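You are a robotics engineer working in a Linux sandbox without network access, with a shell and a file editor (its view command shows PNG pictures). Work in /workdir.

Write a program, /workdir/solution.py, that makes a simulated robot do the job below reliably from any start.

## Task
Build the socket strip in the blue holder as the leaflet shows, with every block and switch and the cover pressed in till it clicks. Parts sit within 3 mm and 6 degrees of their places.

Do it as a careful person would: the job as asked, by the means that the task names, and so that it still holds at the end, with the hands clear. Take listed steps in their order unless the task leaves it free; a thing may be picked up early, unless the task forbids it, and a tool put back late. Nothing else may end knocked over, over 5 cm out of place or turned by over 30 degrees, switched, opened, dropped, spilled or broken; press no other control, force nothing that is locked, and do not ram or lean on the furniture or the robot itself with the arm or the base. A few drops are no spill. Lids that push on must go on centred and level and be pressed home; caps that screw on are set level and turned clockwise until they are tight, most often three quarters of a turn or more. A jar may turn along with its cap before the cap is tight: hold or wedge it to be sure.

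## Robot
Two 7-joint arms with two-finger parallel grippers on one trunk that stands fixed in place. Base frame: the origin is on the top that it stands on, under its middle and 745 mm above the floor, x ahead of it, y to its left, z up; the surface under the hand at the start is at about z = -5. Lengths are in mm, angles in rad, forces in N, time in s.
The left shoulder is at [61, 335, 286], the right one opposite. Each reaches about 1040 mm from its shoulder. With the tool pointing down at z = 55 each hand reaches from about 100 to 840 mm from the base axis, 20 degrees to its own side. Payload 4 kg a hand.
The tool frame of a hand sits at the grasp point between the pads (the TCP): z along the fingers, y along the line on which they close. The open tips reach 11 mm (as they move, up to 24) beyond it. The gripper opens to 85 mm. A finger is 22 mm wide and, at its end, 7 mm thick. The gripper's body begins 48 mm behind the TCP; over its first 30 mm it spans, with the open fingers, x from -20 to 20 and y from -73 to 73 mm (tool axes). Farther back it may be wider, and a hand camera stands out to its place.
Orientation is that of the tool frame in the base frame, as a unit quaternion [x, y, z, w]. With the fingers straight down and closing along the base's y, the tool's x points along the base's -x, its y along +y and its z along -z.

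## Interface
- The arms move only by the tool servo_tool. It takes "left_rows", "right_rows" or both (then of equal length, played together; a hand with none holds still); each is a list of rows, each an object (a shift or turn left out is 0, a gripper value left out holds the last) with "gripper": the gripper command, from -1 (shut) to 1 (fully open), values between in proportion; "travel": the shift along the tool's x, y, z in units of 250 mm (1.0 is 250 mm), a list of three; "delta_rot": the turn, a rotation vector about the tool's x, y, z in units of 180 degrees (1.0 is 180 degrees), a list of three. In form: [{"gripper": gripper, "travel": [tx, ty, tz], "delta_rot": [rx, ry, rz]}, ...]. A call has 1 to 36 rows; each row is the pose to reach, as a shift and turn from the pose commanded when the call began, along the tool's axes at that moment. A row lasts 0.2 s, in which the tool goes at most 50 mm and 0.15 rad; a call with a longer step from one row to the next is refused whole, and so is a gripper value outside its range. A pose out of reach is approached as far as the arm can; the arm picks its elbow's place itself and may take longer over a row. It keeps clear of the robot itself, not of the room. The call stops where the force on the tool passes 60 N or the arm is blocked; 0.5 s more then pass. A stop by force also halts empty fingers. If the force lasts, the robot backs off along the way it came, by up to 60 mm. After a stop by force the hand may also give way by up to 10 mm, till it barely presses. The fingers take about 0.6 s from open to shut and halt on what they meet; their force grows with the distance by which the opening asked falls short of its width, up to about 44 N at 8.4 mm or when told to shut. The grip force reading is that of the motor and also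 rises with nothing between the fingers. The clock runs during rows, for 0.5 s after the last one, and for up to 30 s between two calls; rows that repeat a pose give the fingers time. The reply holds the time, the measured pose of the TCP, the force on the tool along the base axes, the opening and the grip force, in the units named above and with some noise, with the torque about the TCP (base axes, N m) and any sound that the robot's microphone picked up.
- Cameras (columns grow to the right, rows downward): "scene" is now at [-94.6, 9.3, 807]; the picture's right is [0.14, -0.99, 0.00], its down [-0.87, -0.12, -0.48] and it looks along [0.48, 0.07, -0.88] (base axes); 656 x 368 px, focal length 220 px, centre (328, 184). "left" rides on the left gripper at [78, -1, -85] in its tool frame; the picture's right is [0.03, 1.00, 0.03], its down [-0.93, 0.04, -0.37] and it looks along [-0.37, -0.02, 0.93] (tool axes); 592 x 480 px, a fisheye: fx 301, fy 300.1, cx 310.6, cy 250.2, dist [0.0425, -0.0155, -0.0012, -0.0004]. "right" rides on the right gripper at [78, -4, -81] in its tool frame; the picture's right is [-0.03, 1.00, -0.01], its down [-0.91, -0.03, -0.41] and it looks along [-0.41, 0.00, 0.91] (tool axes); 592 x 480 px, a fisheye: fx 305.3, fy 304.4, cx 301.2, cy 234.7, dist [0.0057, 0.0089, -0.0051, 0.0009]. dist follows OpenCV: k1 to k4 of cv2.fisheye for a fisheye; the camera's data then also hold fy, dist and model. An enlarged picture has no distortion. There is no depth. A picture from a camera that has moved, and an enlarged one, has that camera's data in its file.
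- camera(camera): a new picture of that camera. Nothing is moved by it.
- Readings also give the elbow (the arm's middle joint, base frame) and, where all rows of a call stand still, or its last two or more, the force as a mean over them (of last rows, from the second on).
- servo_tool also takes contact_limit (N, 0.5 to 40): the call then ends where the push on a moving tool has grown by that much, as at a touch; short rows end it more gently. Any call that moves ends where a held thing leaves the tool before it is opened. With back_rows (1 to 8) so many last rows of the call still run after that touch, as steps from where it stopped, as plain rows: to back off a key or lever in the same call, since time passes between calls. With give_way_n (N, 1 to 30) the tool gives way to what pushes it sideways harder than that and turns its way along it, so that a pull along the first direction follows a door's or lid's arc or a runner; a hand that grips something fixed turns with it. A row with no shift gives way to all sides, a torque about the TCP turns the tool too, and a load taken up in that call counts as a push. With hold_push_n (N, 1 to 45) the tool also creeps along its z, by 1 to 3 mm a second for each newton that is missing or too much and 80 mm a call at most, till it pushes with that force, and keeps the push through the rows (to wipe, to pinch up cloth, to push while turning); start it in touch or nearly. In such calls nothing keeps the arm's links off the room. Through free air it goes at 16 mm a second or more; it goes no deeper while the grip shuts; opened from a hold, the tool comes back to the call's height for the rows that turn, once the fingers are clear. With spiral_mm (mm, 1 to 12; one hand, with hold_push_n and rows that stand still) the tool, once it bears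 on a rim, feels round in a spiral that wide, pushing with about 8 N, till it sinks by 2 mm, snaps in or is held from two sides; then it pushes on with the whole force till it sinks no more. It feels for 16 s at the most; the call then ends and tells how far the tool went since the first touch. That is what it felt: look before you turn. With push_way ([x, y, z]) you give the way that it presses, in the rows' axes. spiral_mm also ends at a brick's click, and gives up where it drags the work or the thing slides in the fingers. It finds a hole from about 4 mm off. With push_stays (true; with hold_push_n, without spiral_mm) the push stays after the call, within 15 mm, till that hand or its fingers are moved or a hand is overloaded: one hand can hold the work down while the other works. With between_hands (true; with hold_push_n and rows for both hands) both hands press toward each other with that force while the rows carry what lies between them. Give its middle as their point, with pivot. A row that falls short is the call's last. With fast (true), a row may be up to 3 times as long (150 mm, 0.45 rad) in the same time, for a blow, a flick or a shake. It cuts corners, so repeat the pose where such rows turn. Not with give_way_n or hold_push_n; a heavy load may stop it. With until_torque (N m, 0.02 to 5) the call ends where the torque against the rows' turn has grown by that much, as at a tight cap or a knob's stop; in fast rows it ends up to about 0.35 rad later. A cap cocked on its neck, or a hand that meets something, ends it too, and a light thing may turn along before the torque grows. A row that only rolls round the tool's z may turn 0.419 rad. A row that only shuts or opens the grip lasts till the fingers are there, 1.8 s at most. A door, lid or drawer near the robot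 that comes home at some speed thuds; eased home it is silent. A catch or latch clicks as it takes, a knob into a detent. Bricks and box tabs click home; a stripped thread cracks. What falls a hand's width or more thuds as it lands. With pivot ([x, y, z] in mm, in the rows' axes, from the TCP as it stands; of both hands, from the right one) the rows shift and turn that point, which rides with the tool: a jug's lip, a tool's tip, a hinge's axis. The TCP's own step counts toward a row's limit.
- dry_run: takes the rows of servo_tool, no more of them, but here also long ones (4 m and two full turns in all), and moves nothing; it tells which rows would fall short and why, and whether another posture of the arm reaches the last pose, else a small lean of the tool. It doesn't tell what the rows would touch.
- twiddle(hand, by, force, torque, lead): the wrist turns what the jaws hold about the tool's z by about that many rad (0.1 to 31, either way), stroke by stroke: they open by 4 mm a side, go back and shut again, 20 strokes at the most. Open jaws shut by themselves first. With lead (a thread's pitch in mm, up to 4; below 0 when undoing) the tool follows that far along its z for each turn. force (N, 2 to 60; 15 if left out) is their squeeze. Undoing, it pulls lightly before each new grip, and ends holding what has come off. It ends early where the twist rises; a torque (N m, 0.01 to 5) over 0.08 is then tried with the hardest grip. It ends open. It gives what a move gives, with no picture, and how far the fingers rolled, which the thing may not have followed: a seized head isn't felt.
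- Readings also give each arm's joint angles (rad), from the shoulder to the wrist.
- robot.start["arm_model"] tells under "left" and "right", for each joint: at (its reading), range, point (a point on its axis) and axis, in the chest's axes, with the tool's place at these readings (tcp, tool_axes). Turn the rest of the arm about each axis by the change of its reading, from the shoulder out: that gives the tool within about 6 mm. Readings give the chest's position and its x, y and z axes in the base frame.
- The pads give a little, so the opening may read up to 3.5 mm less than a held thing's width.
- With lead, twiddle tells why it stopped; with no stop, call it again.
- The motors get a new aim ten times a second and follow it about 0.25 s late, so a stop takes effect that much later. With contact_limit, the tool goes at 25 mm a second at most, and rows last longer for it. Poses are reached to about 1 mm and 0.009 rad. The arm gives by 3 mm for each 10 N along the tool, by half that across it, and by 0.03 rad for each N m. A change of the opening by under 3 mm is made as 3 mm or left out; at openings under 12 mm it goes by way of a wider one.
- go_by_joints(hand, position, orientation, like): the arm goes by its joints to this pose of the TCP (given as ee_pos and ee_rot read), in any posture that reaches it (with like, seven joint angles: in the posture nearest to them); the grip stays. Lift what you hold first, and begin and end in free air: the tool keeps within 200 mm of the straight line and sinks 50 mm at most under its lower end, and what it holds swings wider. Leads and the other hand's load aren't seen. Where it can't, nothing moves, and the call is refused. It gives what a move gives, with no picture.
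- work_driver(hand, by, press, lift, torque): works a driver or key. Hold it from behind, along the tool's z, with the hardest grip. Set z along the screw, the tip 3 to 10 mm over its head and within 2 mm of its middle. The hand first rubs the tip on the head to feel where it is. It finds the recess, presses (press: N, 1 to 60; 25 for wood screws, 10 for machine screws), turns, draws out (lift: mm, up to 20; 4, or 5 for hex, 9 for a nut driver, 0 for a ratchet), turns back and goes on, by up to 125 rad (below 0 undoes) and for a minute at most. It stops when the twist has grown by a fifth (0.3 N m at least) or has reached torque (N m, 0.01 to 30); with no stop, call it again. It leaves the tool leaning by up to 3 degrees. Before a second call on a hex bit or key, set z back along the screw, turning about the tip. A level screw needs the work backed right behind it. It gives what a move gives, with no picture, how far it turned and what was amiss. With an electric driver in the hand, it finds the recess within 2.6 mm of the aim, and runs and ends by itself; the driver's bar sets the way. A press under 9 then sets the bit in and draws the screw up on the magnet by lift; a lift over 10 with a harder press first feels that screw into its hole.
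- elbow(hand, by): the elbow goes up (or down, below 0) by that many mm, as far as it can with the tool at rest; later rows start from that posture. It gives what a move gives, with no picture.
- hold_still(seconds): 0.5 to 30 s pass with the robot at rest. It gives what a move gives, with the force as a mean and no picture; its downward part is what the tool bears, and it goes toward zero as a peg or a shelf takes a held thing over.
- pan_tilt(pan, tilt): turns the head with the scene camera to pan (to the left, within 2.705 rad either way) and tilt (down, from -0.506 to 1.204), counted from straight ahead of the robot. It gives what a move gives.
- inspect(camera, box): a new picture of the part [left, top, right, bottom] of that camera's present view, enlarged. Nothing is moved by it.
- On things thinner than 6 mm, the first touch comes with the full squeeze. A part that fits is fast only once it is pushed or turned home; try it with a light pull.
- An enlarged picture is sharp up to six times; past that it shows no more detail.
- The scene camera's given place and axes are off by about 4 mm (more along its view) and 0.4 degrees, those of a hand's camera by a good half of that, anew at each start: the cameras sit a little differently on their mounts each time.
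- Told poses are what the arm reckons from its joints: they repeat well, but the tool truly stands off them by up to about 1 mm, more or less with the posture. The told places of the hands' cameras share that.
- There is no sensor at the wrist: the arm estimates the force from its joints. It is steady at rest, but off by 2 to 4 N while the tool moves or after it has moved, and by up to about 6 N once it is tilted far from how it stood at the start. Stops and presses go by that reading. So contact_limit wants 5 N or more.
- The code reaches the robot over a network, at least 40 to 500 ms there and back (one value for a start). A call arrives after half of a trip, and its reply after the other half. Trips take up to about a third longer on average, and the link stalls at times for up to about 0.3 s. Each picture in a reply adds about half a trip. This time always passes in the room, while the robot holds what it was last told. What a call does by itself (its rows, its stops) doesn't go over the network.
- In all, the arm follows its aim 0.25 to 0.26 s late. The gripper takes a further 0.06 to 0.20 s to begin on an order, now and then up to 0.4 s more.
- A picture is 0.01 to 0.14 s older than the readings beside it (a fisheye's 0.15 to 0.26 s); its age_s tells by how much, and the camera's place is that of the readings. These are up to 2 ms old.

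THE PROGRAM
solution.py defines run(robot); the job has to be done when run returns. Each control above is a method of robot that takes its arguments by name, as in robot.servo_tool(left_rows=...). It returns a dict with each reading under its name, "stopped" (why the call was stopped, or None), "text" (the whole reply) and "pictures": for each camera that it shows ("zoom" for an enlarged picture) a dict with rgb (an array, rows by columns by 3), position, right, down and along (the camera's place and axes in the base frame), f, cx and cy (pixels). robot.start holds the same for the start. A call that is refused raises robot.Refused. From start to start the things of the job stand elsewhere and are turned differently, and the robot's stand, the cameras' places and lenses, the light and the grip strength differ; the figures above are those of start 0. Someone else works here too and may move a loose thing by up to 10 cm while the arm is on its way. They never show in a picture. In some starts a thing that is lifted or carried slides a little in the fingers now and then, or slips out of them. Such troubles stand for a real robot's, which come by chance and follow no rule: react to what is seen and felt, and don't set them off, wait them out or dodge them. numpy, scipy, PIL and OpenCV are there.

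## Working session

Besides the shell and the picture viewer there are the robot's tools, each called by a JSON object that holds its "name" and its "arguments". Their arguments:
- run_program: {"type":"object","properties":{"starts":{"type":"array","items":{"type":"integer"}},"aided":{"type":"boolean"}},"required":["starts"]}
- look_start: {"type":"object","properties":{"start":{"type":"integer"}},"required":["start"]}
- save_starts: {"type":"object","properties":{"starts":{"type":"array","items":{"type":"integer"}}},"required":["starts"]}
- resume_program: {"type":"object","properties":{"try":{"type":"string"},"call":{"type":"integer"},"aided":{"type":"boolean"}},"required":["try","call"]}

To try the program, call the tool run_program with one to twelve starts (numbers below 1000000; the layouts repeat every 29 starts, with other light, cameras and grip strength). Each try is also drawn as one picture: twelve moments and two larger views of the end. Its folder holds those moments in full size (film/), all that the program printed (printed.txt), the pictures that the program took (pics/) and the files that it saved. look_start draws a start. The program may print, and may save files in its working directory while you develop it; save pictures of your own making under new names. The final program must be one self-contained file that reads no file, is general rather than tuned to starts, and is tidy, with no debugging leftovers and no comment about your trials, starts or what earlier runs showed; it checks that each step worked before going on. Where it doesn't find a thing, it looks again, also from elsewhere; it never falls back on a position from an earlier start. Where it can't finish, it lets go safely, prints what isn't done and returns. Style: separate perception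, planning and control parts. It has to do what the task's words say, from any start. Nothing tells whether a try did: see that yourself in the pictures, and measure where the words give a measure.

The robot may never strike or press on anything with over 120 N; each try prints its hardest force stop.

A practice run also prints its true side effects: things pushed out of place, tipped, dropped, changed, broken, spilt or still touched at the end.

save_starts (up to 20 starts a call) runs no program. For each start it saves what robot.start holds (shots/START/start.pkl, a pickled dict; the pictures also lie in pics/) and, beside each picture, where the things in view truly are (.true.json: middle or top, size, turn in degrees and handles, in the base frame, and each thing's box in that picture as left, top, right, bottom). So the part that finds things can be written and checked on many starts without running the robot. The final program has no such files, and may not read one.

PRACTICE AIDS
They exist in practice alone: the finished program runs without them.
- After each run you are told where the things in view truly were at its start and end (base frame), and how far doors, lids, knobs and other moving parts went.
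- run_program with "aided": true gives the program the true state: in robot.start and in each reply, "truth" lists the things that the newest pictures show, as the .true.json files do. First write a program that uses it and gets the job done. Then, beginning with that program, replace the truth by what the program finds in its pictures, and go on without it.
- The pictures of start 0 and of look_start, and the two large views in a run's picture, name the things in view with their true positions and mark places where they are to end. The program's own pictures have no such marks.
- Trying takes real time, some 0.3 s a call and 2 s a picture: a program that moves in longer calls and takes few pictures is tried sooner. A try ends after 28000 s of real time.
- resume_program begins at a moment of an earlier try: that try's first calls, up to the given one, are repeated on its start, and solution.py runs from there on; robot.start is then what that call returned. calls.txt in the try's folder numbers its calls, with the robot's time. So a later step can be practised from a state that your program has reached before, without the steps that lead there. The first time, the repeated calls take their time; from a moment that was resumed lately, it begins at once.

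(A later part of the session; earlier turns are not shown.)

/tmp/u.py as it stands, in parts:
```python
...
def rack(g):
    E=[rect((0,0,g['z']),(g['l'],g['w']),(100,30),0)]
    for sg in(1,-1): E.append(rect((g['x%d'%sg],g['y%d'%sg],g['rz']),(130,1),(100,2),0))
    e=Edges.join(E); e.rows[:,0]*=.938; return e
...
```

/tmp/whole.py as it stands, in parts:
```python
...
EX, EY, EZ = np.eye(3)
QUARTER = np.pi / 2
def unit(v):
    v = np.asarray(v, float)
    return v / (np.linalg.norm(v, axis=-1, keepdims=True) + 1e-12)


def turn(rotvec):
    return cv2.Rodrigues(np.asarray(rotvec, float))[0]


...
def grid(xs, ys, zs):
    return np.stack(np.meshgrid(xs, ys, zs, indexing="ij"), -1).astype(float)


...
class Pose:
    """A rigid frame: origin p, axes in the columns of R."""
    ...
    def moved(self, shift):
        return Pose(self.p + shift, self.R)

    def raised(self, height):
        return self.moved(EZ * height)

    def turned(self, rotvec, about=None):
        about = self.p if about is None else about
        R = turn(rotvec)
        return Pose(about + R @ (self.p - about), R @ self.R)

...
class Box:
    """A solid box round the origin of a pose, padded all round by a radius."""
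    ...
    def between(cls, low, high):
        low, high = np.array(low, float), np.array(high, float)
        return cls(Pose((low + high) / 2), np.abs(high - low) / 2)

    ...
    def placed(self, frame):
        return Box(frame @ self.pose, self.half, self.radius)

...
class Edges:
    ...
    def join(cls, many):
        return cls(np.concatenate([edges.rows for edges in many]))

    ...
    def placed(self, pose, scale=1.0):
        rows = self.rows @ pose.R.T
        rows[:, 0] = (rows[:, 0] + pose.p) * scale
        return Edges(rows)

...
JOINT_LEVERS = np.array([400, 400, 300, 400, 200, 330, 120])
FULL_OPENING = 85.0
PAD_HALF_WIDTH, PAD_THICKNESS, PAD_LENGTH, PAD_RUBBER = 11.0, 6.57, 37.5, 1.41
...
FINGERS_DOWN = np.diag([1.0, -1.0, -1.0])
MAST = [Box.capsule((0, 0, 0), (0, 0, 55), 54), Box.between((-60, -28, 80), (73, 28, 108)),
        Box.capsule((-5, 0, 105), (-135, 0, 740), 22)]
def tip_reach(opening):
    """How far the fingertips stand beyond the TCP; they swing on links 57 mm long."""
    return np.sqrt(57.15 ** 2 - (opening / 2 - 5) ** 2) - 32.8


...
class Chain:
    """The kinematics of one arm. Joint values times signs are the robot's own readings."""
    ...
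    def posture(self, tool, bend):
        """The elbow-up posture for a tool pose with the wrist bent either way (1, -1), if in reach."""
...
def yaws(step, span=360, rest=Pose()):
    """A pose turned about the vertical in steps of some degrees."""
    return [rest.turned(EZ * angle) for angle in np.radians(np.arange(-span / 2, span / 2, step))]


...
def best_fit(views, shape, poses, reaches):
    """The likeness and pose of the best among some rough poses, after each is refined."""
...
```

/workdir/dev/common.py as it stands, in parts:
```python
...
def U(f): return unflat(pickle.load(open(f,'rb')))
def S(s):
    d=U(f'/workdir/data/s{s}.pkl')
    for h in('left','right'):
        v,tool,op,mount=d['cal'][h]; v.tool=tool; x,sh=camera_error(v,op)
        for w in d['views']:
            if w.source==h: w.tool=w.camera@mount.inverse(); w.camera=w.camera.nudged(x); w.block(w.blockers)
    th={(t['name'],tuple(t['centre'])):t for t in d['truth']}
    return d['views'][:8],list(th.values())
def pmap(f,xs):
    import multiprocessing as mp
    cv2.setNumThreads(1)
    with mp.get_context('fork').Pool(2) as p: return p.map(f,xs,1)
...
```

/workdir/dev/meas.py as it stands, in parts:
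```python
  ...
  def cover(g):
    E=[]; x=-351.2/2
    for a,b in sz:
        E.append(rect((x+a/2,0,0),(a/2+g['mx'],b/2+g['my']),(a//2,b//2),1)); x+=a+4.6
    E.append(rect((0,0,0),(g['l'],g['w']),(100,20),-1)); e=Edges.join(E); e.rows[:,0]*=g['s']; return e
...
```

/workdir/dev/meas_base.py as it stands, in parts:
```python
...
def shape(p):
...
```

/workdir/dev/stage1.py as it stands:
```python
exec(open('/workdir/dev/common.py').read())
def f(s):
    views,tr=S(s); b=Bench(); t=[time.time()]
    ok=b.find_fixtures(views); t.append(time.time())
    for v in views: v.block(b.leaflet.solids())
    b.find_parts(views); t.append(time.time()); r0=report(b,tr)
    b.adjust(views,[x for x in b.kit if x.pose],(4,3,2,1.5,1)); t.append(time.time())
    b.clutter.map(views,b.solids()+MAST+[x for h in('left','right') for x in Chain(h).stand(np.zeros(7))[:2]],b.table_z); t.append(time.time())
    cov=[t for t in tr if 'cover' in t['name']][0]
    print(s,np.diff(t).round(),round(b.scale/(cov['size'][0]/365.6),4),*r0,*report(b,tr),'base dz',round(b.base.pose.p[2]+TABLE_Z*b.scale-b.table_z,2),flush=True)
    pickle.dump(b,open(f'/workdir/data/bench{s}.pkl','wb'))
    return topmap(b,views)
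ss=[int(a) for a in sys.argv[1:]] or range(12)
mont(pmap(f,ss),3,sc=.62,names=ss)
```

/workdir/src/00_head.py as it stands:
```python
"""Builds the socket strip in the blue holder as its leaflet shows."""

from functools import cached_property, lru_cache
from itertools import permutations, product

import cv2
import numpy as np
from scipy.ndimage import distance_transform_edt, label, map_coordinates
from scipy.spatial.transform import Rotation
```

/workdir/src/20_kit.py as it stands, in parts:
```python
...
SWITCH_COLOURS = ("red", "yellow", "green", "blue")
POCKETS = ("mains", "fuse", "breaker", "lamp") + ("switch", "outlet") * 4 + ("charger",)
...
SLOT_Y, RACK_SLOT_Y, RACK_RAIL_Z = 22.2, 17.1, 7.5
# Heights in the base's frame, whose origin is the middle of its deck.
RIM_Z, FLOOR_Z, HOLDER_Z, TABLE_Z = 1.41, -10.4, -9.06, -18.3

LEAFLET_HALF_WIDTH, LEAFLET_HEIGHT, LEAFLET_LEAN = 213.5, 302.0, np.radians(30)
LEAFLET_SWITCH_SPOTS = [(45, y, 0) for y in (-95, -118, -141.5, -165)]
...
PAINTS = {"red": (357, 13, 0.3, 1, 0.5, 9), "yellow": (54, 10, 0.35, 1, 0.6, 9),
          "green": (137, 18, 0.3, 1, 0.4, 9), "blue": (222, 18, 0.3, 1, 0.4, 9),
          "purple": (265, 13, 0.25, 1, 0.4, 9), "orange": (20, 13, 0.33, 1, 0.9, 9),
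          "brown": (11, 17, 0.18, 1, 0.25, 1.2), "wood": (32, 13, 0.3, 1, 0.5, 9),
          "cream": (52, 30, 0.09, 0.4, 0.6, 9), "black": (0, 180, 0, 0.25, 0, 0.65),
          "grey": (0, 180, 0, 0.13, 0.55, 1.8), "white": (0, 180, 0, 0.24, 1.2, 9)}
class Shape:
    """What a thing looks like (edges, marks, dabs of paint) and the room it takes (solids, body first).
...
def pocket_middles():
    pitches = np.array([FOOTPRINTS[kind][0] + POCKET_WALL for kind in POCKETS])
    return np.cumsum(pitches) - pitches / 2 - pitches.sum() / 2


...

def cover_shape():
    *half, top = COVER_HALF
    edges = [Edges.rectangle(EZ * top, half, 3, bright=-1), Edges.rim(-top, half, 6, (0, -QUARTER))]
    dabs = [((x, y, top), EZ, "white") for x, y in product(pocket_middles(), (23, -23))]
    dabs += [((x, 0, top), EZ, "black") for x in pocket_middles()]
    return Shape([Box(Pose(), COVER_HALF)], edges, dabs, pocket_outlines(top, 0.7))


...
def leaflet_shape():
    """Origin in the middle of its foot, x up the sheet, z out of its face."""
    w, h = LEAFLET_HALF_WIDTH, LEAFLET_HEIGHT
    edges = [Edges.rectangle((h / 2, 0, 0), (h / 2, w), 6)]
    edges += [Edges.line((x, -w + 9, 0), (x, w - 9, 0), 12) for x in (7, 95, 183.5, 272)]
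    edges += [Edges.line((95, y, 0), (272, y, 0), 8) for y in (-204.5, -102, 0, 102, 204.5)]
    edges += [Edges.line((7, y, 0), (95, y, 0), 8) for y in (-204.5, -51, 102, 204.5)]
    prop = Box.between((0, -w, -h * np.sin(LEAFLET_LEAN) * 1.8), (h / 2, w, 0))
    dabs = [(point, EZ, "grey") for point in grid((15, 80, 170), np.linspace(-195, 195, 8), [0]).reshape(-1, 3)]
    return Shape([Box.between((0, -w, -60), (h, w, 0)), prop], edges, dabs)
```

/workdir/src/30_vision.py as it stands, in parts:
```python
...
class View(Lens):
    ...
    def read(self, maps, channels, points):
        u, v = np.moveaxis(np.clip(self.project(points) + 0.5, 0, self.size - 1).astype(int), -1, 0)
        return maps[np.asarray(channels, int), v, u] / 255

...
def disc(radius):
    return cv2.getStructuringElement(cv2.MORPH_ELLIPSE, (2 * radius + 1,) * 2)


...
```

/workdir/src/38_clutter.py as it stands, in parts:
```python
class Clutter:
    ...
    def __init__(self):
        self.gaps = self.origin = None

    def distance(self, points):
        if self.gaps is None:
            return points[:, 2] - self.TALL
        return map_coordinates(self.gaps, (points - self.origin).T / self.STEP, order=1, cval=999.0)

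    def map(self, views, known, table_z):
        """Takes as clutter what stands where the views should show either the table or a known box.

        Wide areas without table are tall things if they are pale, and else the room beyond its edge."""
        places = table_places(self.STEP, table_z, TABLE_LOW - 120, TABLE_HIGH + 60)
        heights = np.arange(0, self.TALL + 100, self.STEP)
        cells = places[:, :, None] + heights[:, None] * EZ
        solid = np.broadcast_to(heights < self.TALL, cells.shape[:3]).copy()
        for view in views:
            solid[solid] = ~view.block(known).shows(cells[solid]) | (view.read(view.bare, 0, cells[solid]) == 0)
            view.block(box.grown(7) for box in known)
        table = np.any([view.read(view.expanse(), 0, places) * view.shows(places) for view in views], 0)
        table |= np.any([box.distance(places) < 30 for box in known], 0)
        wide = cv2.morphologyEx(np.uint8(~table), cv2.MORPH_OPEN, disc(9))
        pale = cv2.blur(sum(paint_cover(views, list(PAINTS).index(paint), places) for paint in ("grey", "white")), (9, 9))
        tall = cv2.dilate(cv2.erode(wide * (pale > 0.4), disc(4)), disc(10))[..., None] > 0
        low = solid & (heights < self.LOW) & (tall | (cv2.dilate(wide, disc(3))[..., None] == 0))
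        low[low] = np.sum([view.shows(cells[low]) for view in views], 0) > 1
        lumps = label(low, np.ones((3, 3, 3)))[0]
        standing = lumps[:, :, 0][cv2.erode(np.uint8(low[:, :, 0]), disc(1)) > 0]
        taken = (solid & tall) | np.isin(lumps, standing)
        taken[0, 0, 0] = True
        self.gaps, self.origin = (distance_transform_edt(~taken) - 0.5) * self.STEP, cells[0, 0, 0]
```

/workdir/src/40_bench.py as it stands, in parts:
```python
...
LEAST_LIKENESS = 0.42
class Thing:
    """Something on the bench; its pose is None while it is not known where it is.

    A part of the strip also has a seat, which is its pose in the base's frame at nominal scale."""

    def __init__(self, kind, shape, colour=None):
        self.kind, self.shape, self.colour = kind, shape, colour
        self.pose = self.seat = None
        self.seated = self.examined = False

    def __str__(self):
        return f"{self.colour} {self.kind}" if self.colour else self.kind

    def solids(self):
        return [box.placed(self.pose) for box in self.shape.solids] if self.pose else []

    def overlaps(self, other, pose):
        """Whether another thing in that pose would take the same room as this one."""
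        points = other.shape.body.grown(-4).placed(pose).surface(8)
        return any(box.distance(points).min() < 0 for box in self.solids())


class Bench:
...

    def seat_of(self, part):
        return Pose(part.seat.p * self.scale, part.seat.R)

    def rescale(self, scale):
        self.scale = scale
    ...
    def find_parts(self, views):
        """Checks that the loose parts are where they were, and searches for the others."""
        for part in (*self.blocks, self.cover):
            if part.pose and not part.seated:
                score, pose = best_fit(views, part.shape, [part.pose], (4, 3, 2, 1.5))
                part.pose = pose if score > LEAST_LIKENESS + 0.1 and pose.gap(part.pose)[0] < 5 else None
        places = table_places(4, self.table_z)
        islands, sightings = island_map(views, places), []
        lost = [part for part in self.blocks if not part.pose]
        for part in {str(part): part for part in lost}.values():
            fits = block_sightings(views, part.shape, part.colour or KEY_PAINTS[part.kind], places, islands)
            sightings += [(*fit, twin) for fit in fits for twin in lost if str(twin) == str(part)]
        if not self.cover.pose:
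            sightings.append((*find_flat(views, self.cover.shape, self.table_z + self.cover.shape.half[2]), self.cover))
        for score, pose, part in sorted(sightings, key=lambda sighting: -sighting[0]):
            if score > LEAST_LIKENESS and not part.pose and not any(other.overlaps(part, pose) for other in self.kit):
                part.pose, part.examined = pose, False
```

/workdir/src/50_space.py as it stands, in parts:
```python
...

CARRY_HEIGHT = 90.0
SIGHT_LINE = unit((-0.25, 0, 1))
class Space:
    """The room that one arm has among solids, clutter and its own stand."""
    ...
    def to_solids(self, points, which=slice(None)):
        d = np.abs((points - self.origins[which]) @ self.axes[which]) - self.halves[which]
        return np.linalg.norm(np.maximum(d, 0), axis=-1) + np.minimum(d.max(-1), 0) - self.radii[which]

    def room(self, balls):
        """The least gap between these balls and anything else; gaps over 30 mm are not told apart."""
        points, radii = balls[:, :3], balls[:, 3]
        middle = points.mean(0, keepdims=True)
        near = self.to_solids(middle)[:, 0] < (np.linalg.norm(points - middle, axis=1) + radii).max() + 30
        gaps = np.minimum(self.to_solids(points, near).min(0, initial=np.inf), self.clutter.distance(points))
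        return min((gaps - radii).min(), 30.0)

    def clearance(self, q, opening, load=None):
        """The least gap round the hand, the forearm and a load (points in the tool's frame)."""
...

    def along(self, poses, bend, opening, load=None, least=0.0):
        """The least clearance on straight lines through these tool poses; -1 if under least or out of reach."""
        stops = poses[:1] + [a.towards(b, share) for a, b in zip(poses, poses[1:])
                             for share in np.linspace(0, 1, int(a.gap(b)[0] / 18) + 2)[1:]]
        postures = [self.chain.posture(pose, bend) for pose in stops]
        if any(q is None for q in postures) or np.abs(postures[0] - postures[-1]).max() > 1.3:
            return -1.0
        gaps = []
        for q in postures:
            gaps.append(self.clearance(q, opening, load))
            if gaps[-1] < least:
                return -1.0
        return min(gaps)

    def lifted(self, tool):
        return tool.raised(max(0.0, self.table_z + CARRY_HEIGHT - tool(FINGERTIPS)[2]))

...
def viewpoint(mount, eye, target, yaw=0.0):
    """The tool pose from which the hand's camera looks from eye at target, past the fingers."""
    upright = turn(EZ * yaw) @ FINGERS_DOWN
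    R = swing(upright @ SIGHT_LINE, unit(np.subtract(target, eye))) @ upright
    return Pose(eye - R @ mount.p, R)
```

View /tmp/m.png

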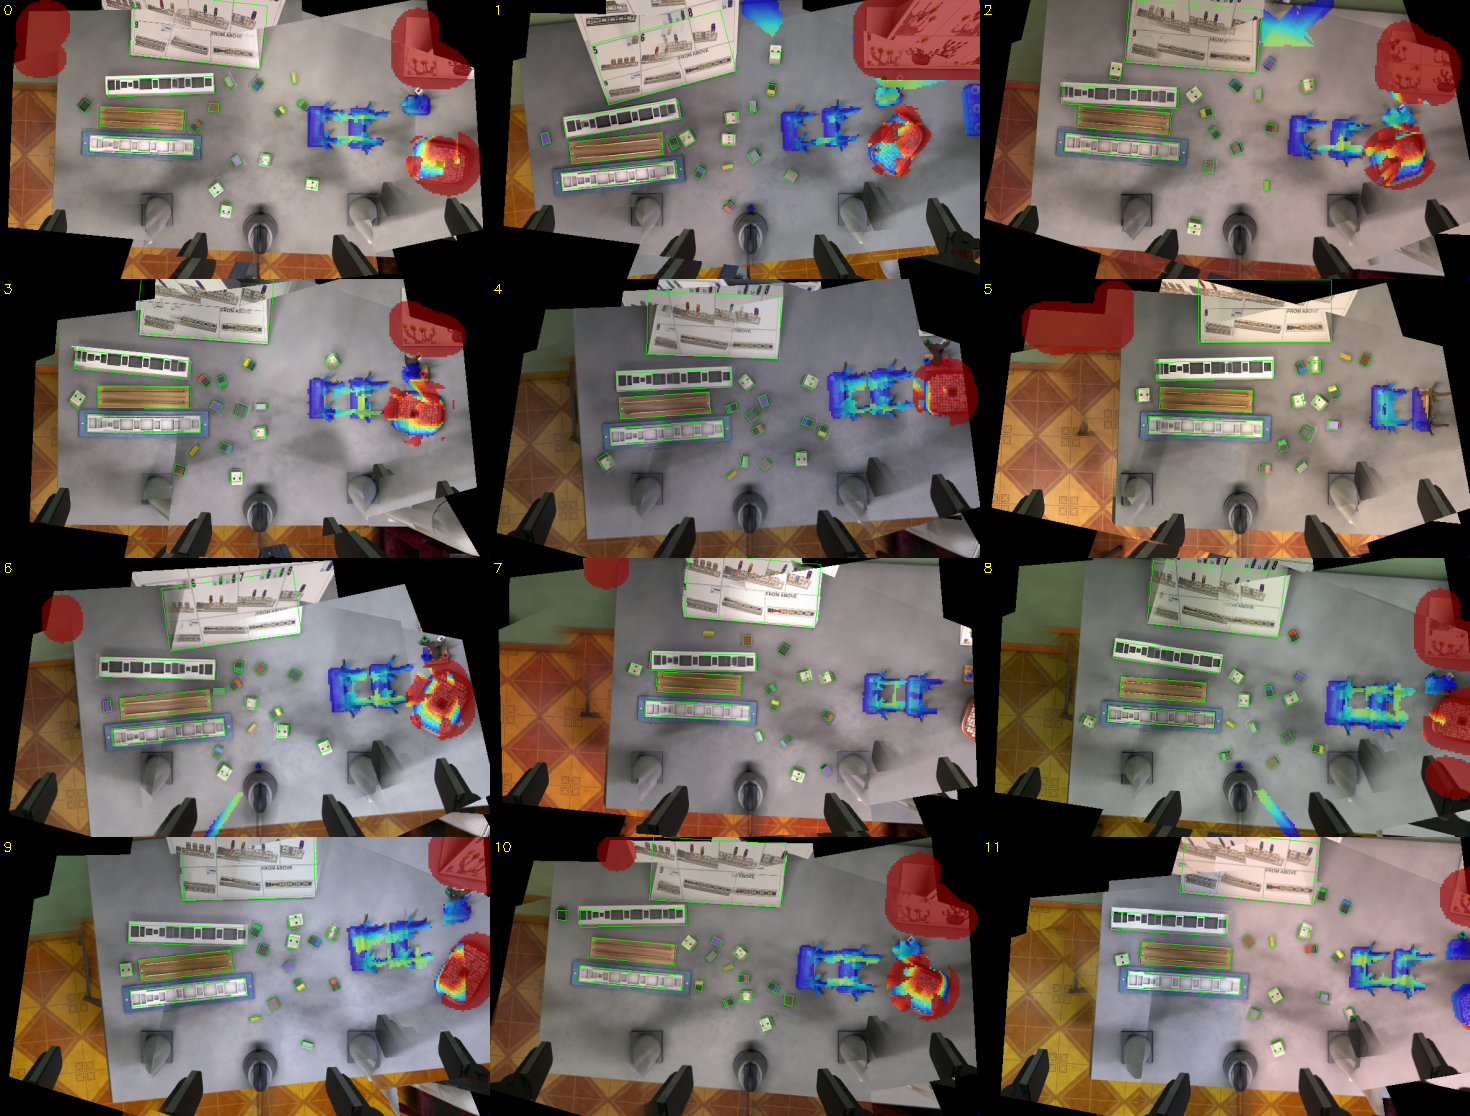

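```bash
cd /workdir && python - <<'E'
p='src/20_kit.py'; s=open(p).read()
s=s.replace("""    prop = Box.between((0, -w, -h * np.sin(LEAFLET_LEAN) * 1.8), (h / 2, w, 0))
""","""    prop = Box.between((0, -w, 0), (h * 0.85, w, 60)).placed(Pose().turned(-2 * LEAFLET_LEAN * EY, EX * h))
""").replace("return Shape([Box.between((0, -w, -60), (h, w, 0)), prop]","return Shape([Box.between((0, -w, -40), (h, w, 0)), prop]")
s=s.replace("""RIM_Z, FLOOR_Z, HOLDER_Z, TABLE_Z = 1.41, -10.4, -9.06, -18.3""","""RIM_Z, FLOOR_Z, LIP_Z, HOLDER_Z, TABLE_Z = 1.41, -10.4, -10.4, -9.06, -18.3""")
s=s.replace('''def cover_shape():''','''def assembly_shape(members):
    """Several shapes, each with its pose, as one."""
    return Shape([box.placed(pose) for shape, pose in members for box in shape.solids],
                 [shape.edges.placed(pose) for shape, pose in members])


def cover_shape():''')
open(p,'w').write(s)
p='src/38_clutter.py'; s=open(p).read()
s=s.replace("cv2.erode(np.uint8(low[:, :, 0]), disc(1)) > 0]","cv2.erode(np.uint8(low[:, :, 0] & (places[..., 0] > 0)), disc(1)) > 0]")
s=s.replace("self.gaps = self.origin = None","self.gaps = self.origin = self.spots = None")
s=s.replace("        taken[0, 0, 0] = True\n","        taken[0, 0, 0] = True\n        self.spots = places[::3, ::3][cv2.dilate(wide, disc(12))[::3, ::3] == 0]\n")
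open(p,'w').write(s)
p='src/40_bench.py'; s=open(p).read()
s=s.replace('''    A part of the strip also has a seat, which is its pose in the base's frame at nominal scale."""''','''    A part of the strip also has a seat, its pose in the base's frame, which it first enters and then is pressed into."""''')
s=s.replace("self.seated = self.examined = False","self.examined = self.entered = self.seated = False")
s=s.replace('''    def seat_of(self, part):
        return Pose(part.seat.p * self.scale, part.seat.R)

''','''    def assembly(self):
        """The shape of the base with what has been built into it."""
        return assembly_shape([(self.base.shape, Pose())] + [(part.shape, part.seat) for part in self.parts if part.seated])

''')
s=s.replace("if part.pose and not part.seated:","if part.pose and not part.entered:")
s=s.rstrip()+'''

    def find_rails(self, views):
        for rail, y in zip(self.rails, (RACK_SLOT_Y, -RACK_SLOT_Y)):
            if not rail.pose:
                slot = self.rack.pose @ Pose(np.array([0, y, RACK_RAIL_Z]) * self.scale)
                score, pose = best_fit(views, rail.shape, [slot], (1,))
                log('rail',score,pose.p-slot.p)  #dbg
                rail.pose = slot if score > LEAST_LIKENESS else None


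def read_leaflet(view, leaflet):
    """The order of the switches' colours in the leaflet's view from above, or None if it is unclear."""
    channels = np.array([list(PAINTS).index(colour) for colour in SWITCH_COLOURS])
    shifts, patch = grid((-4, 0, 4), range(-12, 13), [0]).reshape(-1, 3), grid((-2, 0, 2), (-1, 1), [0]).reshape(-1, 3)
    points = leaflet(shifts[:, None, None] + np.array(LEAFLET_SWITCH_SPOTS)[:, None] + patch)
    shares = np.array([view.read(view.paints, channel, points).mean(-1) for channel in channels])
    scores = {order: shares[order, :, range(4)].mean(0).max() for order in permutations(range(4))}
    best, second = sorted(scores, key=scores.get, reverse=True)[:2]
    log('leaflet',best,scores[best],scores[second])  #dbg
    return [SWITCH_COLOURS[k] for k in best] if scores[best] > max(0.5, scores[second] + 0.15) else None


'''
open(p,'w').write(s)
p='src/50_space.py'; s=open(p).read()
s=s.replace('''        near = self.to_solids(middle)[:, 0] < (np.linalg.norm(points - middle, axis=1) + radii).max() + 30
        gaps = np.minimum(self.to_solids(points, near).min(0, initial=np.inf), self.clutter.distance(points))
        return min((gaps - radii).min(), 30.0)''','''        near = self.to_solids(middle)[:, 0] < (np.linalg.norm(points - middle, axis=1) + radii).max() + 30
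        return min((self.gaps(points, near) - radii).min(), 30.0)''').replace('''    def room(self, balls):''','''    def gaps(self, points, which=slice(None)):
        return np.minimum(self.to_solids(points, which).min(0, initial=np.inf), self.clutter.distance(points))

    def room(self, balls):''')
a=s.index("    def along(self"); b=s.index("    def lifted")
s=s[:a]+'''    def descent(self, tool, bend, opening, least):
        """The least clearance on the way straight down to a tool pose; -1 if under least or out of reach."""
        rise = self.lifted(tool).p[2] - tool.p[2]
        postures = [self.chain.posture(tool.raised(rise * share), bend) for share in (0, 1, 0.3, 0.65, -0.15)]
        if any(q is None for q in postures) or np.abs(postures[0] - postures[1]).max() > 0.9:
            return -1.0
        gaps = []
        for q in postures[:-1]:
            gaps.append(self.clearance(q, opening))
            if gaps[-1] < least:
                return -1.0
        return min(gaps)

'''+s[b:]
s=s.replace("CARRY_HEIGHT = 90.0","CARRY_HEIGHT = 95.0")
open(p,'w').write(s)
E
cat > src/55_plan.py <<'E'
# ======================================================================
# Planning: grasps and carries
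# ======================================================================

SIDES = ("left", "right")
BACK_WALL = Box.between((730, -2000, -100), (900, 2000, 1500))
FINGER_MARGIN = 5.0
CARRY_COST, CHANGE_OF_HANDS_COST = 30.0, 12.0

# Where the camera stands for a survey, where it looks and how the hand is turned; an idle arm waits at its last.
SURVEY_HEIGHT = 430.0
STATIONS = {"right": [((330, -60), (350, -110), 70), ((220, -130), (180, -70), -70),
                      ((320, -380), (330, -300), -70), ((300, -600), (280, -420), 0)],
            "left": [((340, 130), (370, 130), -70), ((220, 130), (190, 80), 70), ((330, 400), (350, 380), 70),
                     ((340, 400), (290, 420), -60), ((240, 620), (240, 480), 0)]}


class Grasp:
    """A way for one hand to hold a part; hold is the tool's pose in the part's frame."""

    def __init__(self, side, hold, width, cost=0.0):
        self.side, self.hold, self.width, self.cost = side, hold, width, cost
        self.opening = max(width + 2 * FINGER_MARGIN, 13.0)


class Visit:
    """A hand coming down to a part's pose with a grasp, from the posture q above it."""

    def __init__(self, grasp, pose, q, into_seat=False):
        self.grasp, self.pose, self.q, self.into_seat = grasp, pose, q, into_seat


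def grasps_of(shape):
    """Grasps across each axis of a box-like part, from all round, that leave room for the table."""
    corners = np.concatenate([box.corners() for box in shape.solids])
    middle, half = (corners.max(0) + corners.min(0)) / 2, shape.half
    angles = np.radians(np.add.outer((0, 90, 180, 270), (0, 10, 20, 27, 40, 50, 63, 70, 80)).ravel())
    for axis, sign, angle, depth in product(range(3), (1, -1), angles, (12.0, 6.5)):
        closing, width = np.eye(3)[axis] * sign, np.ptp(corners[:, axis])
        approach = turn(np.eye(3)[axis] * angle)[:, axis - 1]
        corner = PAD_HALF_WIDTH * np.sqrt(np.maximum(1 - approach ** 2, 0))
        depths = np.minimum(depth - 0.5 * corner * (depth < 10), 2 * half - 2.3 - corner)
        tips = np.where((np.abs(approach) > 0.4) & (half < 40), np.sign(approach) * (depths - half), 0)
        tips[axis] = middle[axis]
        if width < FULL_OPENING - 2 * FINGER_MARGIN:
            hold = Pose(tips - approach * tip_reach(width), np.array([np.cross(closing, approach), closing, approach]).T)
            yield from (Grasp(side, hold, width, (1, 0, 10)[axis] + 5 * (depth < 10)) for side in SIDES)


def lean_of(tool):
    """The angle in degrees between the fingers and straight down."""
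    return np.degrees(np.arccos(np.clip(-tool.R[2, 2], -1, 1)))


def effort(start, goal):
    return 2.0 * np.abs(goal - start).max() + np.abs(goal - start) @ JOINT_LEVERS / 600


def entry_height(part, scale):
    """How far above its seat a part is when its foot is level with the rim of the base."""
    return RIM_Z * scale + part.shape.half[2] - part.seat.p[2]


class Planner:
    """Chooses hands, grasps and postures from the arms' present postures and what is on the bench."""

    def __init__(self, bench, arms):
        self.bench, self.arms = bench, arms
        self.waiting = {side: self.station(side, *STATIONS[side][-1]) for side in SIDES}

    def station(self, side, eye, target, yaw):
        arm = self.arms[side]
        return arm.chain.posture(viewpoint(arm.mount, np.array([*eye, SURVEY_HEIGHT]), (*target, 0), np.radians(yaw)), 1)

    def other(self, side):
        return self.arms[SIDES[side == "left"]]

    def is_waiting(self, arm):
        return arm.tool.gap(arm.chain.tool(self.waiting[arm.side]))[0] < 10

    def space(self, side, but=(), other_q=None):
        """The room for one arm, with the other one waiting unless its posture is given."""
        other = self.other(side)
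        solids = other.chain.solids(self.waiting[other.side] if other_q is None else other_q)
        return Space(self.arms[side].chain, [*solids, *MAST, BACK_WALL, *self.bench.solids(but)],
                     self.bench.clutter, self.bench.table_z)

    def postures(self, side, tool, after=None):
        """The postures that reach a tool pose, each with the cost of getting there now or after a visit."""
        if after and after.grasp.side == side:
            start, cost = after.q, 0.0
        else:
            start, cost = self.arms[side].q, CHANGE_OF_HANDS_COST * bool(after or not self.is_waiting(self.other(side)))
        found = (self.arms[side].chain.posture(tool, bend) for bend in (1, -1))
        return [(cost + effort(start, q), q) for q in found if q is not None and abs(q[5]) > 0.25]

    def rests(self, part, space):
        """Poses in which a block can be set down on a free spot, near its way to the base."""
        if part not in self.bench.blocks:
            return []
        spots, goal = self.bench.clutter.spots, (self.bench.base.pose @ part.seat).p
        room = np.minimum(space.gaps(spots + 8 * EZ), space.gaps(spots + 60 * EZ))
        detour = np.linalg.norm(spots - part.pose.p, axis=1) + np.linalg.norm(spots - goal, axis=1)
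        merit, chosen = np.minimum(room, 80) - 0.06 * detour, []
        for spot in spots[room > 38][np.argsort(-merit[room > 38])]:
            if len(chosen) < 10 and all(np.linalg.norm(spot - other) > 90 for other in chosen):
                chosen.append(spot)
        faces = [Pose(R=self.bench.base.pose.R @ turn(axis * QUARTER)) for axis in (0 * EX, EX, -EX, EY, -EY)]
        return [rest for face in faces for spot in chosen
                for rest in yaws(45, rest=face.moved(spot).raised(np.abs(face.R[2]) @ part.shape.half))]

    def hazard(self, space, part, visit):
        """The cost of a visit's lack of room; infinite if the hand does not fit."""
        tool, least = visit.pose @ visit.grasp.hold, 1.5
        if visit.into_seat:
            tool, least = tool.raised(entry_height(part, self.bench.scale) - LEAST_ENTRY), 0.7
        gap = space.descent(tool, np.sign(visit.q[5]), visit.grasp.opening, least)
        return np.inf if gap < least else max(0.0, 7 - gap) * (0.5 if visit.into_seat else 2)

    def route(self, part):
        """The cheapest chain of visits, taking and leaving by turns, that brings a part into its seat."""
        spaces = {side: self.space(side, [part]) for side in SIDES}
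        grasps, rests = list(grasps_of(part.shape)), self.rests(part, spaces["left"])
        seats = yaws(180, rest=self.bench.base.pose @ part.seat)[part.kind == "cover":]

        def next_visits(chain):
            last = chain[-1] if chain else None
            if len(chain) % 2:
                options = [(last.grasp, pose) for pose in seats + rests]
            else:
                options = [(grasp, last.pose if last else part.pose) for grasp in grasps]
            for grasp, pose in options:
                _, slant, down = pose.R[2] @ grasp.hold.R
                into_seat = pose in seats
                if abs(slant) < 0.3 and down < (-0.85 if into_seat else -0.4):
                    tool = spaces[grasp.side].lifted(pose @ grasp.hold)
                    cost = (lean_of(tool) / 10) ** 2 * (5 if into_seat else 0.2) + (CARRY_COST + grasp.cost) / 2
                    for travel, q in self.postures(grasp.side, tool, last):
                        yield cost + travel, Visit(grasp, pose, q, into_seat)

        def still_to_pay(chain):
            if len(chain) % 2:
                carries = 0.5 + np.searchsorted((30, 66, 156), lean_of(chain[-1].grasp.hold))
            else:
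                carries = 0 if chain[-1].into_seat else 2 - round(chain[-1].pose.R[2, 2])
            return 1.4 * CARRY_COST * carries

        order, done = count(), set()
        queue = [(0.0, next(order), 0.0, [], True)]
        while queue and len(done) < 250:
            _, _, cost, chain, checked = heappop(queue)
            state = chain and (chain[-1].grasp if len(chain) % 2 else chain[-1].pose) or None
            if state in done:
                continue
            if not checked:
                steps = [(self.hazard(spaces[chain[-1].grasp.side], part, chain[-1]), chain)]
            elif chain and chain[-1].into_seat:
                log('route',part,cost,len(done),[(v.grasp.side[0],round(lean_of(v.pose@v.grasp.hold)),round(v.grasp.width),int(v.grasp.cost),*v.pose.p[:2].round().astype(int).tolist()) for v in chain])  #dbg
                return chain
            else:
                done.add(state)
                steps = [(extra, chain + [visit]) for extra, visit in next_visits(chain)]
            for extra, longer in steps:
                if extra < np.inf:
                    heappush(queue, (cost + extra + still_to_pay(longer), next(order), cost + extra, longer, not checked))
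        return None

    def press(self, part, point):
        """Side, posture above and tool pose for pressing on a point of a part with shut fingers, or None."""
        spaces, options = {side: self.space(side, self.bench.parts) for side in SIDES}, []
        for side, yaw, lean in product(SIDES, range(0, 360, 90), (0, 10, -10, 20, -20, 27, -27)):
            R = self.bench.base.pose.R @ turn(EZ * np.radians(yaw)) @ turn(EY * np.radians(lean)) @ FINGERS_DOWN
            lowest = EZ * tip_reach(0) - EX * PAD_HALF_WIDTH * np.sign(lean and R[2, 0])
            tool = Pose(point - R @ lowest, R)
            options += [(cost + (lean / 10) ** 2 * 8, side, q, tool)
                        for cost, q in self.postures(side, spaces[side].lifted(tool))]
        for _, side, q, tool in sorted(options, key=lambda option: option[0]):
            if spaces[side].descent(tool, np.sign(q[5]), 0, 2.0) > 0:
                return side, q, tool
        return None

    def outlook(self, point, sights):
        """Side and posture from which a camera sees a point from one of some offsets, or None."""
        options, blockers = [], [*self.bench.leaflet.solids(), *MAST]
        for side, sight, yaw in product(SIDES, sights, np.radians(range(0, 360, 45))):
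            tool = viewpoint(self.arms[side].mount, point + sight, point, yaw)
            options += [(cost + lean_of(tool) / 20, side, q, sight) for cost, q in self.postures(side, tool)]
        for _, side, q, sight in sorted(options, key=lambda option: option[0]):
            space, ray = self.space(side), point + np.linspace(50 * unit(sight), sight, 30)
            stand = min(box.distance(ray).min() for box in self.arms[side].chain.stand(q))
            if min(stand, space.gaps(ray).min()) > 15 and space.clearance(q, FULL_OPENING) > 20:
                return side, q
        return None


E
sed -i 's/^FINGER_MARGIN = 5.0/FINGER_MARGIN, LEAST_ENTRY = 5.0, 3.3/; s/        options, blockers = \[\], .*/        options = []/' src/55_plan.py
sed -i 's/^from itertools import permutations, product/from heapq import heappop, heappush\nfrom itertools import count, permutations, product/' src/00_head.py
cat >> dev/common.py <<'E'
def log(*a): print(*[round(float(x),2) if isinstance(x,(float,np.floating)) else x for x in a],flush=True)
E
cat > dev/plantest.py <<'E'
exec(open('/workdir/dev/common.py').read())
class A:
    def __init__(s,h,m): s.side=h; s.chain=Chain(h); s.mount=m
    @property
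    def tool(s): return s.chain.tool(s.q)
LOG=[]
def log(*a): LOG.append(a)
def f(s):
    b=pickle.load(open(f'/workdir/data/bench{s}.pkl','rb')); d=U(f'/workdir/data/s{s}.pkl'); arms={h:A(h,d['cal'][h][3]) for h in SIDES}; del d
    P=Planner(b,arms)
    for h in SIDES: arms[h].q=P.waiting[h]
    order=[]
    for r,y,ry in zip(b.rails,(SLOT_Y,-SLOT_Y),(RACK_SLOT_Y,-RACK_SLOT_Y)): r.seat=Pose(np.array([0,y,FLOOR_Z+10])*b.scale); r.pose=b.rack.pose@Pose(np.array([0,ry,RACK_RAIL_Z])*b.scale); order.append(r)
    free=list(b.blocks)
    for k,x in zip(POCKETS,pocket_middles()):
        p=[p for p in free if p.kind==k][0]; free.remove(p); p.seat=Pose(np.array([x,0,FLOOR_Z+17])*b.scale)
    order+=sorted(b.blocks,key=lambda p:'mains fuse breaker lamp outlet switch charger'.split().index(p.kind)); b.cover.seat=Pose(EZ*(LIP_Z+16.5)*b.scale); order.append(b.cover); out=[]
    for p in order:
        t=time.time(); r=P.route(p)
        out.append(f"{str(p)[:3]}:"+(''.join(v.grasp.side[0].upper()*(i%2==0)+'>'*(i%2)+str(round(lean_of(v.pose@v.grasp.hold))) for i,v in enumerate(r)) if r else 'NONE')+(f'({time.time()-t:.0f}s)' if time.time()-t>3 else ''))
        if r: h=r[-1].grasp.side; arms[h].q=r[-1].q; P.other(h).q=P.waiting[P.other(h).side]
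        p.pose=b.base.pose@p.seat; pr=P.press(p,p.pose(EZ*p.shape.half[2])); out[-1]+='' if pr and lean_of(pr[2])<1 and pr[0]==h else f'p{pr and pr[0][0]}{pr and round(lean_of(pr[2]))}'
    print(s,' '.join(out),flush=True)
pmap(f,[int(a) for a in sys.argv[1:]] or range(12))
E
python dev/stage1.py > /dev/null; python dev/plantest.py
```

```text
0 rai:L10>10pl10 rai:R10>10pr10 mai:L40>50L0>0 fus:L40>50L0>0 bre:L40>50L0>0 lam:L27>63L0>0 out:L10>10pl10 out:L10>10pl10 out:R0>0 out:R0>0 red:R40>50L0>0 yel:L27>63L10>10pl10 gre:L50>40L10>10pl10 blu:L50>40L10>10pl10 cha:L63>27pl10 cov:L20>20pl10
1 rai:R20>20pr20 rai:NONEpNoneNone mai:R40>50L0>0 fus:L0>0L40>50L0>0 bre:L40>50L10>10pl10 lam:R27>63L10>10(5s)pl10 out:L20>20pl20 out:R20>20pr20 out:R10>10pr10 out:R0>0 red:R20>20R40>50L10>10(6s)pl10 yel:L40>50L20>20(4s)pl27 gre:R27>63R10>10pr20 blu:R40>50R0>0 cha:L40>50R0>0 cov:R20>20pr20
2 rai:L10>10pl10 rai:R10>10pr10 mai:R40>50L0>0 fus:L50>40L0>0 bre:L40>50L0>0 lam:L10>10L50>40L0>0 out:L10>10pl10 out:L10>10pl10 out:L10>10pl10 out:R0>0 red:NONE(7s)pl0 yel:R27>63R10>10pl10 gre:R27>63R0>0 blu:R10>10R40>50R0>0 cha:R27>27R40>50R0>0 cov:R20>20pr10
3 rai:L10>10pl10 rai:R20>20pr10 mai:R27>63L0>0 fus:R40>50L0>0 bre:L27>63L0>0 lam:L20>20L40>50L0>0 out:L10>10pl10 out:L10>10pl10 out:R0>0 out:L10>10pl10 red:L27>63L0>0 yel:L40>50L10>10pl10 gre:L40>50L10>10pl10 blu:L63>27pl10 cha:L27>63L0>0 cov:L20>20pl10
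4 rai:R0>0 rai:R0>0 mai:R27>63R20>20pr20 fus:R40>50R10>10pr20 bre:R40>50R10>10pr10 lam:R40>50R10>10pr10 out:R20>20 out:R0>0 out:L20>20pl10 out:L0>0 red:L40>50R0>0 yel:L40>50R0>0 gre:R27>27R40>50R0>0 blu:R27>63R0>0 cha:R27>63R0>0 cov:R10>10
5 rai:L0>0 rai:L0>0 mai:L40>50L10>10pl10 fus:L40>50L10>10pl10 bre:L27>63L10>10pl10 lam:R27>63R0>0 out:R0>0 out:R0>0 out:R0>0 out:R0>0 red:R0>0R50>40R0>0 yel:R40>50R0>0 gre:R40>50R0>0 blu:L40>50L0>0 cha:L20>20L40>50L0>0 cov:L0>0
7 rai:L0>0 rai:L10>10pl10 mai:L40>50L10>10pr0 fus:L27>63R0>0 bre:R27>63R0>0 lam:R40>50R0>0 out:R0>0 out:R0>0 out:R10>10 out:L0>0 red:L10>10L40>50R0>0(6s) yel:R27>63R0>0 gre:R40>50R0>0 blu:R10>10R40>50R0>0 cha:R40>50R0>0 cov:R10>10
8 rai:R0>0 rai:R0>0 mai:R20>20R40>50R10>10pr20 fus:L40>50R10>10pr10 bre:R27>63R10>10pr10 lam:R27>63R0>0 out:R0>0 out:R0>0 out:L10>10pl10 out:L0>0 red:L10>10L50>40R0>0(6s) yel:R40>40R40>50R0>0 gre:R27>63R0>0 blu:R40>50R0>0 cha:R40>50R0>0 cov:R10>10
6 rai:R0>0 rai:R20>20pr20 mai:L40>50L20>20(4s)pl20 fus:NONE(6s)pl27 bre:NONE(6s)pl27 lam:NONE(6s)pr20 out:R10>10pr10 out:R0>0 out:L20>20pr0 out:L10>10pl10 red:NONE(7s)pl27 yel:L40>50R10>10(4s)pr10 gre:R40>50R0>0 blu:R0>0R40>50R0>0 cha:L27>63L10>10pl10 cov:NONEpr0
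9 rai:R0>0 rai:R0>0 mai:R27>63R10>10pr10 fus:R40>50R10>10pr10 bre:R20>20R63>27 lam:R27>63R0>0 out:R20>20 out:R0>0 out:R0>0 out:R0>0 red:R27>63R0>0 yel:L27>63R0>0 gre:R27>27R40>50R0>0 blu:R10>10R40>50R0>0 cha:R40>50R0>0 cov:R10>10
10 rai:L10>10pl10 rai:R10>10pr10 mai:L27>63L10>10 fus:L40>50L0>0 bre:R27>63L10>10 lam:L0>0L27>63L0>0 out:L0>0 out:L10>10pl10 out:L10>10pl10 out:L10>10pl10 red:L27>63L0>0 yel:L27>63L10>10pl10 gre:R27>63R0>0 blu:L27>63R0>0 cha:R50>40R0>0 cov:L10>10pl10
11 rai:L0>0 rai:L10>10pl10 mai:L10>10L40>50L10>10(4s)pl10 fus:L40>50L10>10pl10 bre:L10>10L40>50L10>10(4s)pl10 lam:L27>63R0>0 out:R0>0 out:L0>0 out:L0>0 out:L0>0 red:L63>27pl10 yel:L20>20L40>50L0>0pl10 gre:R20>20R40>50R0>0 blu:R27>63R0>0 cha:R40>50R0>0 cov:R0>0
```

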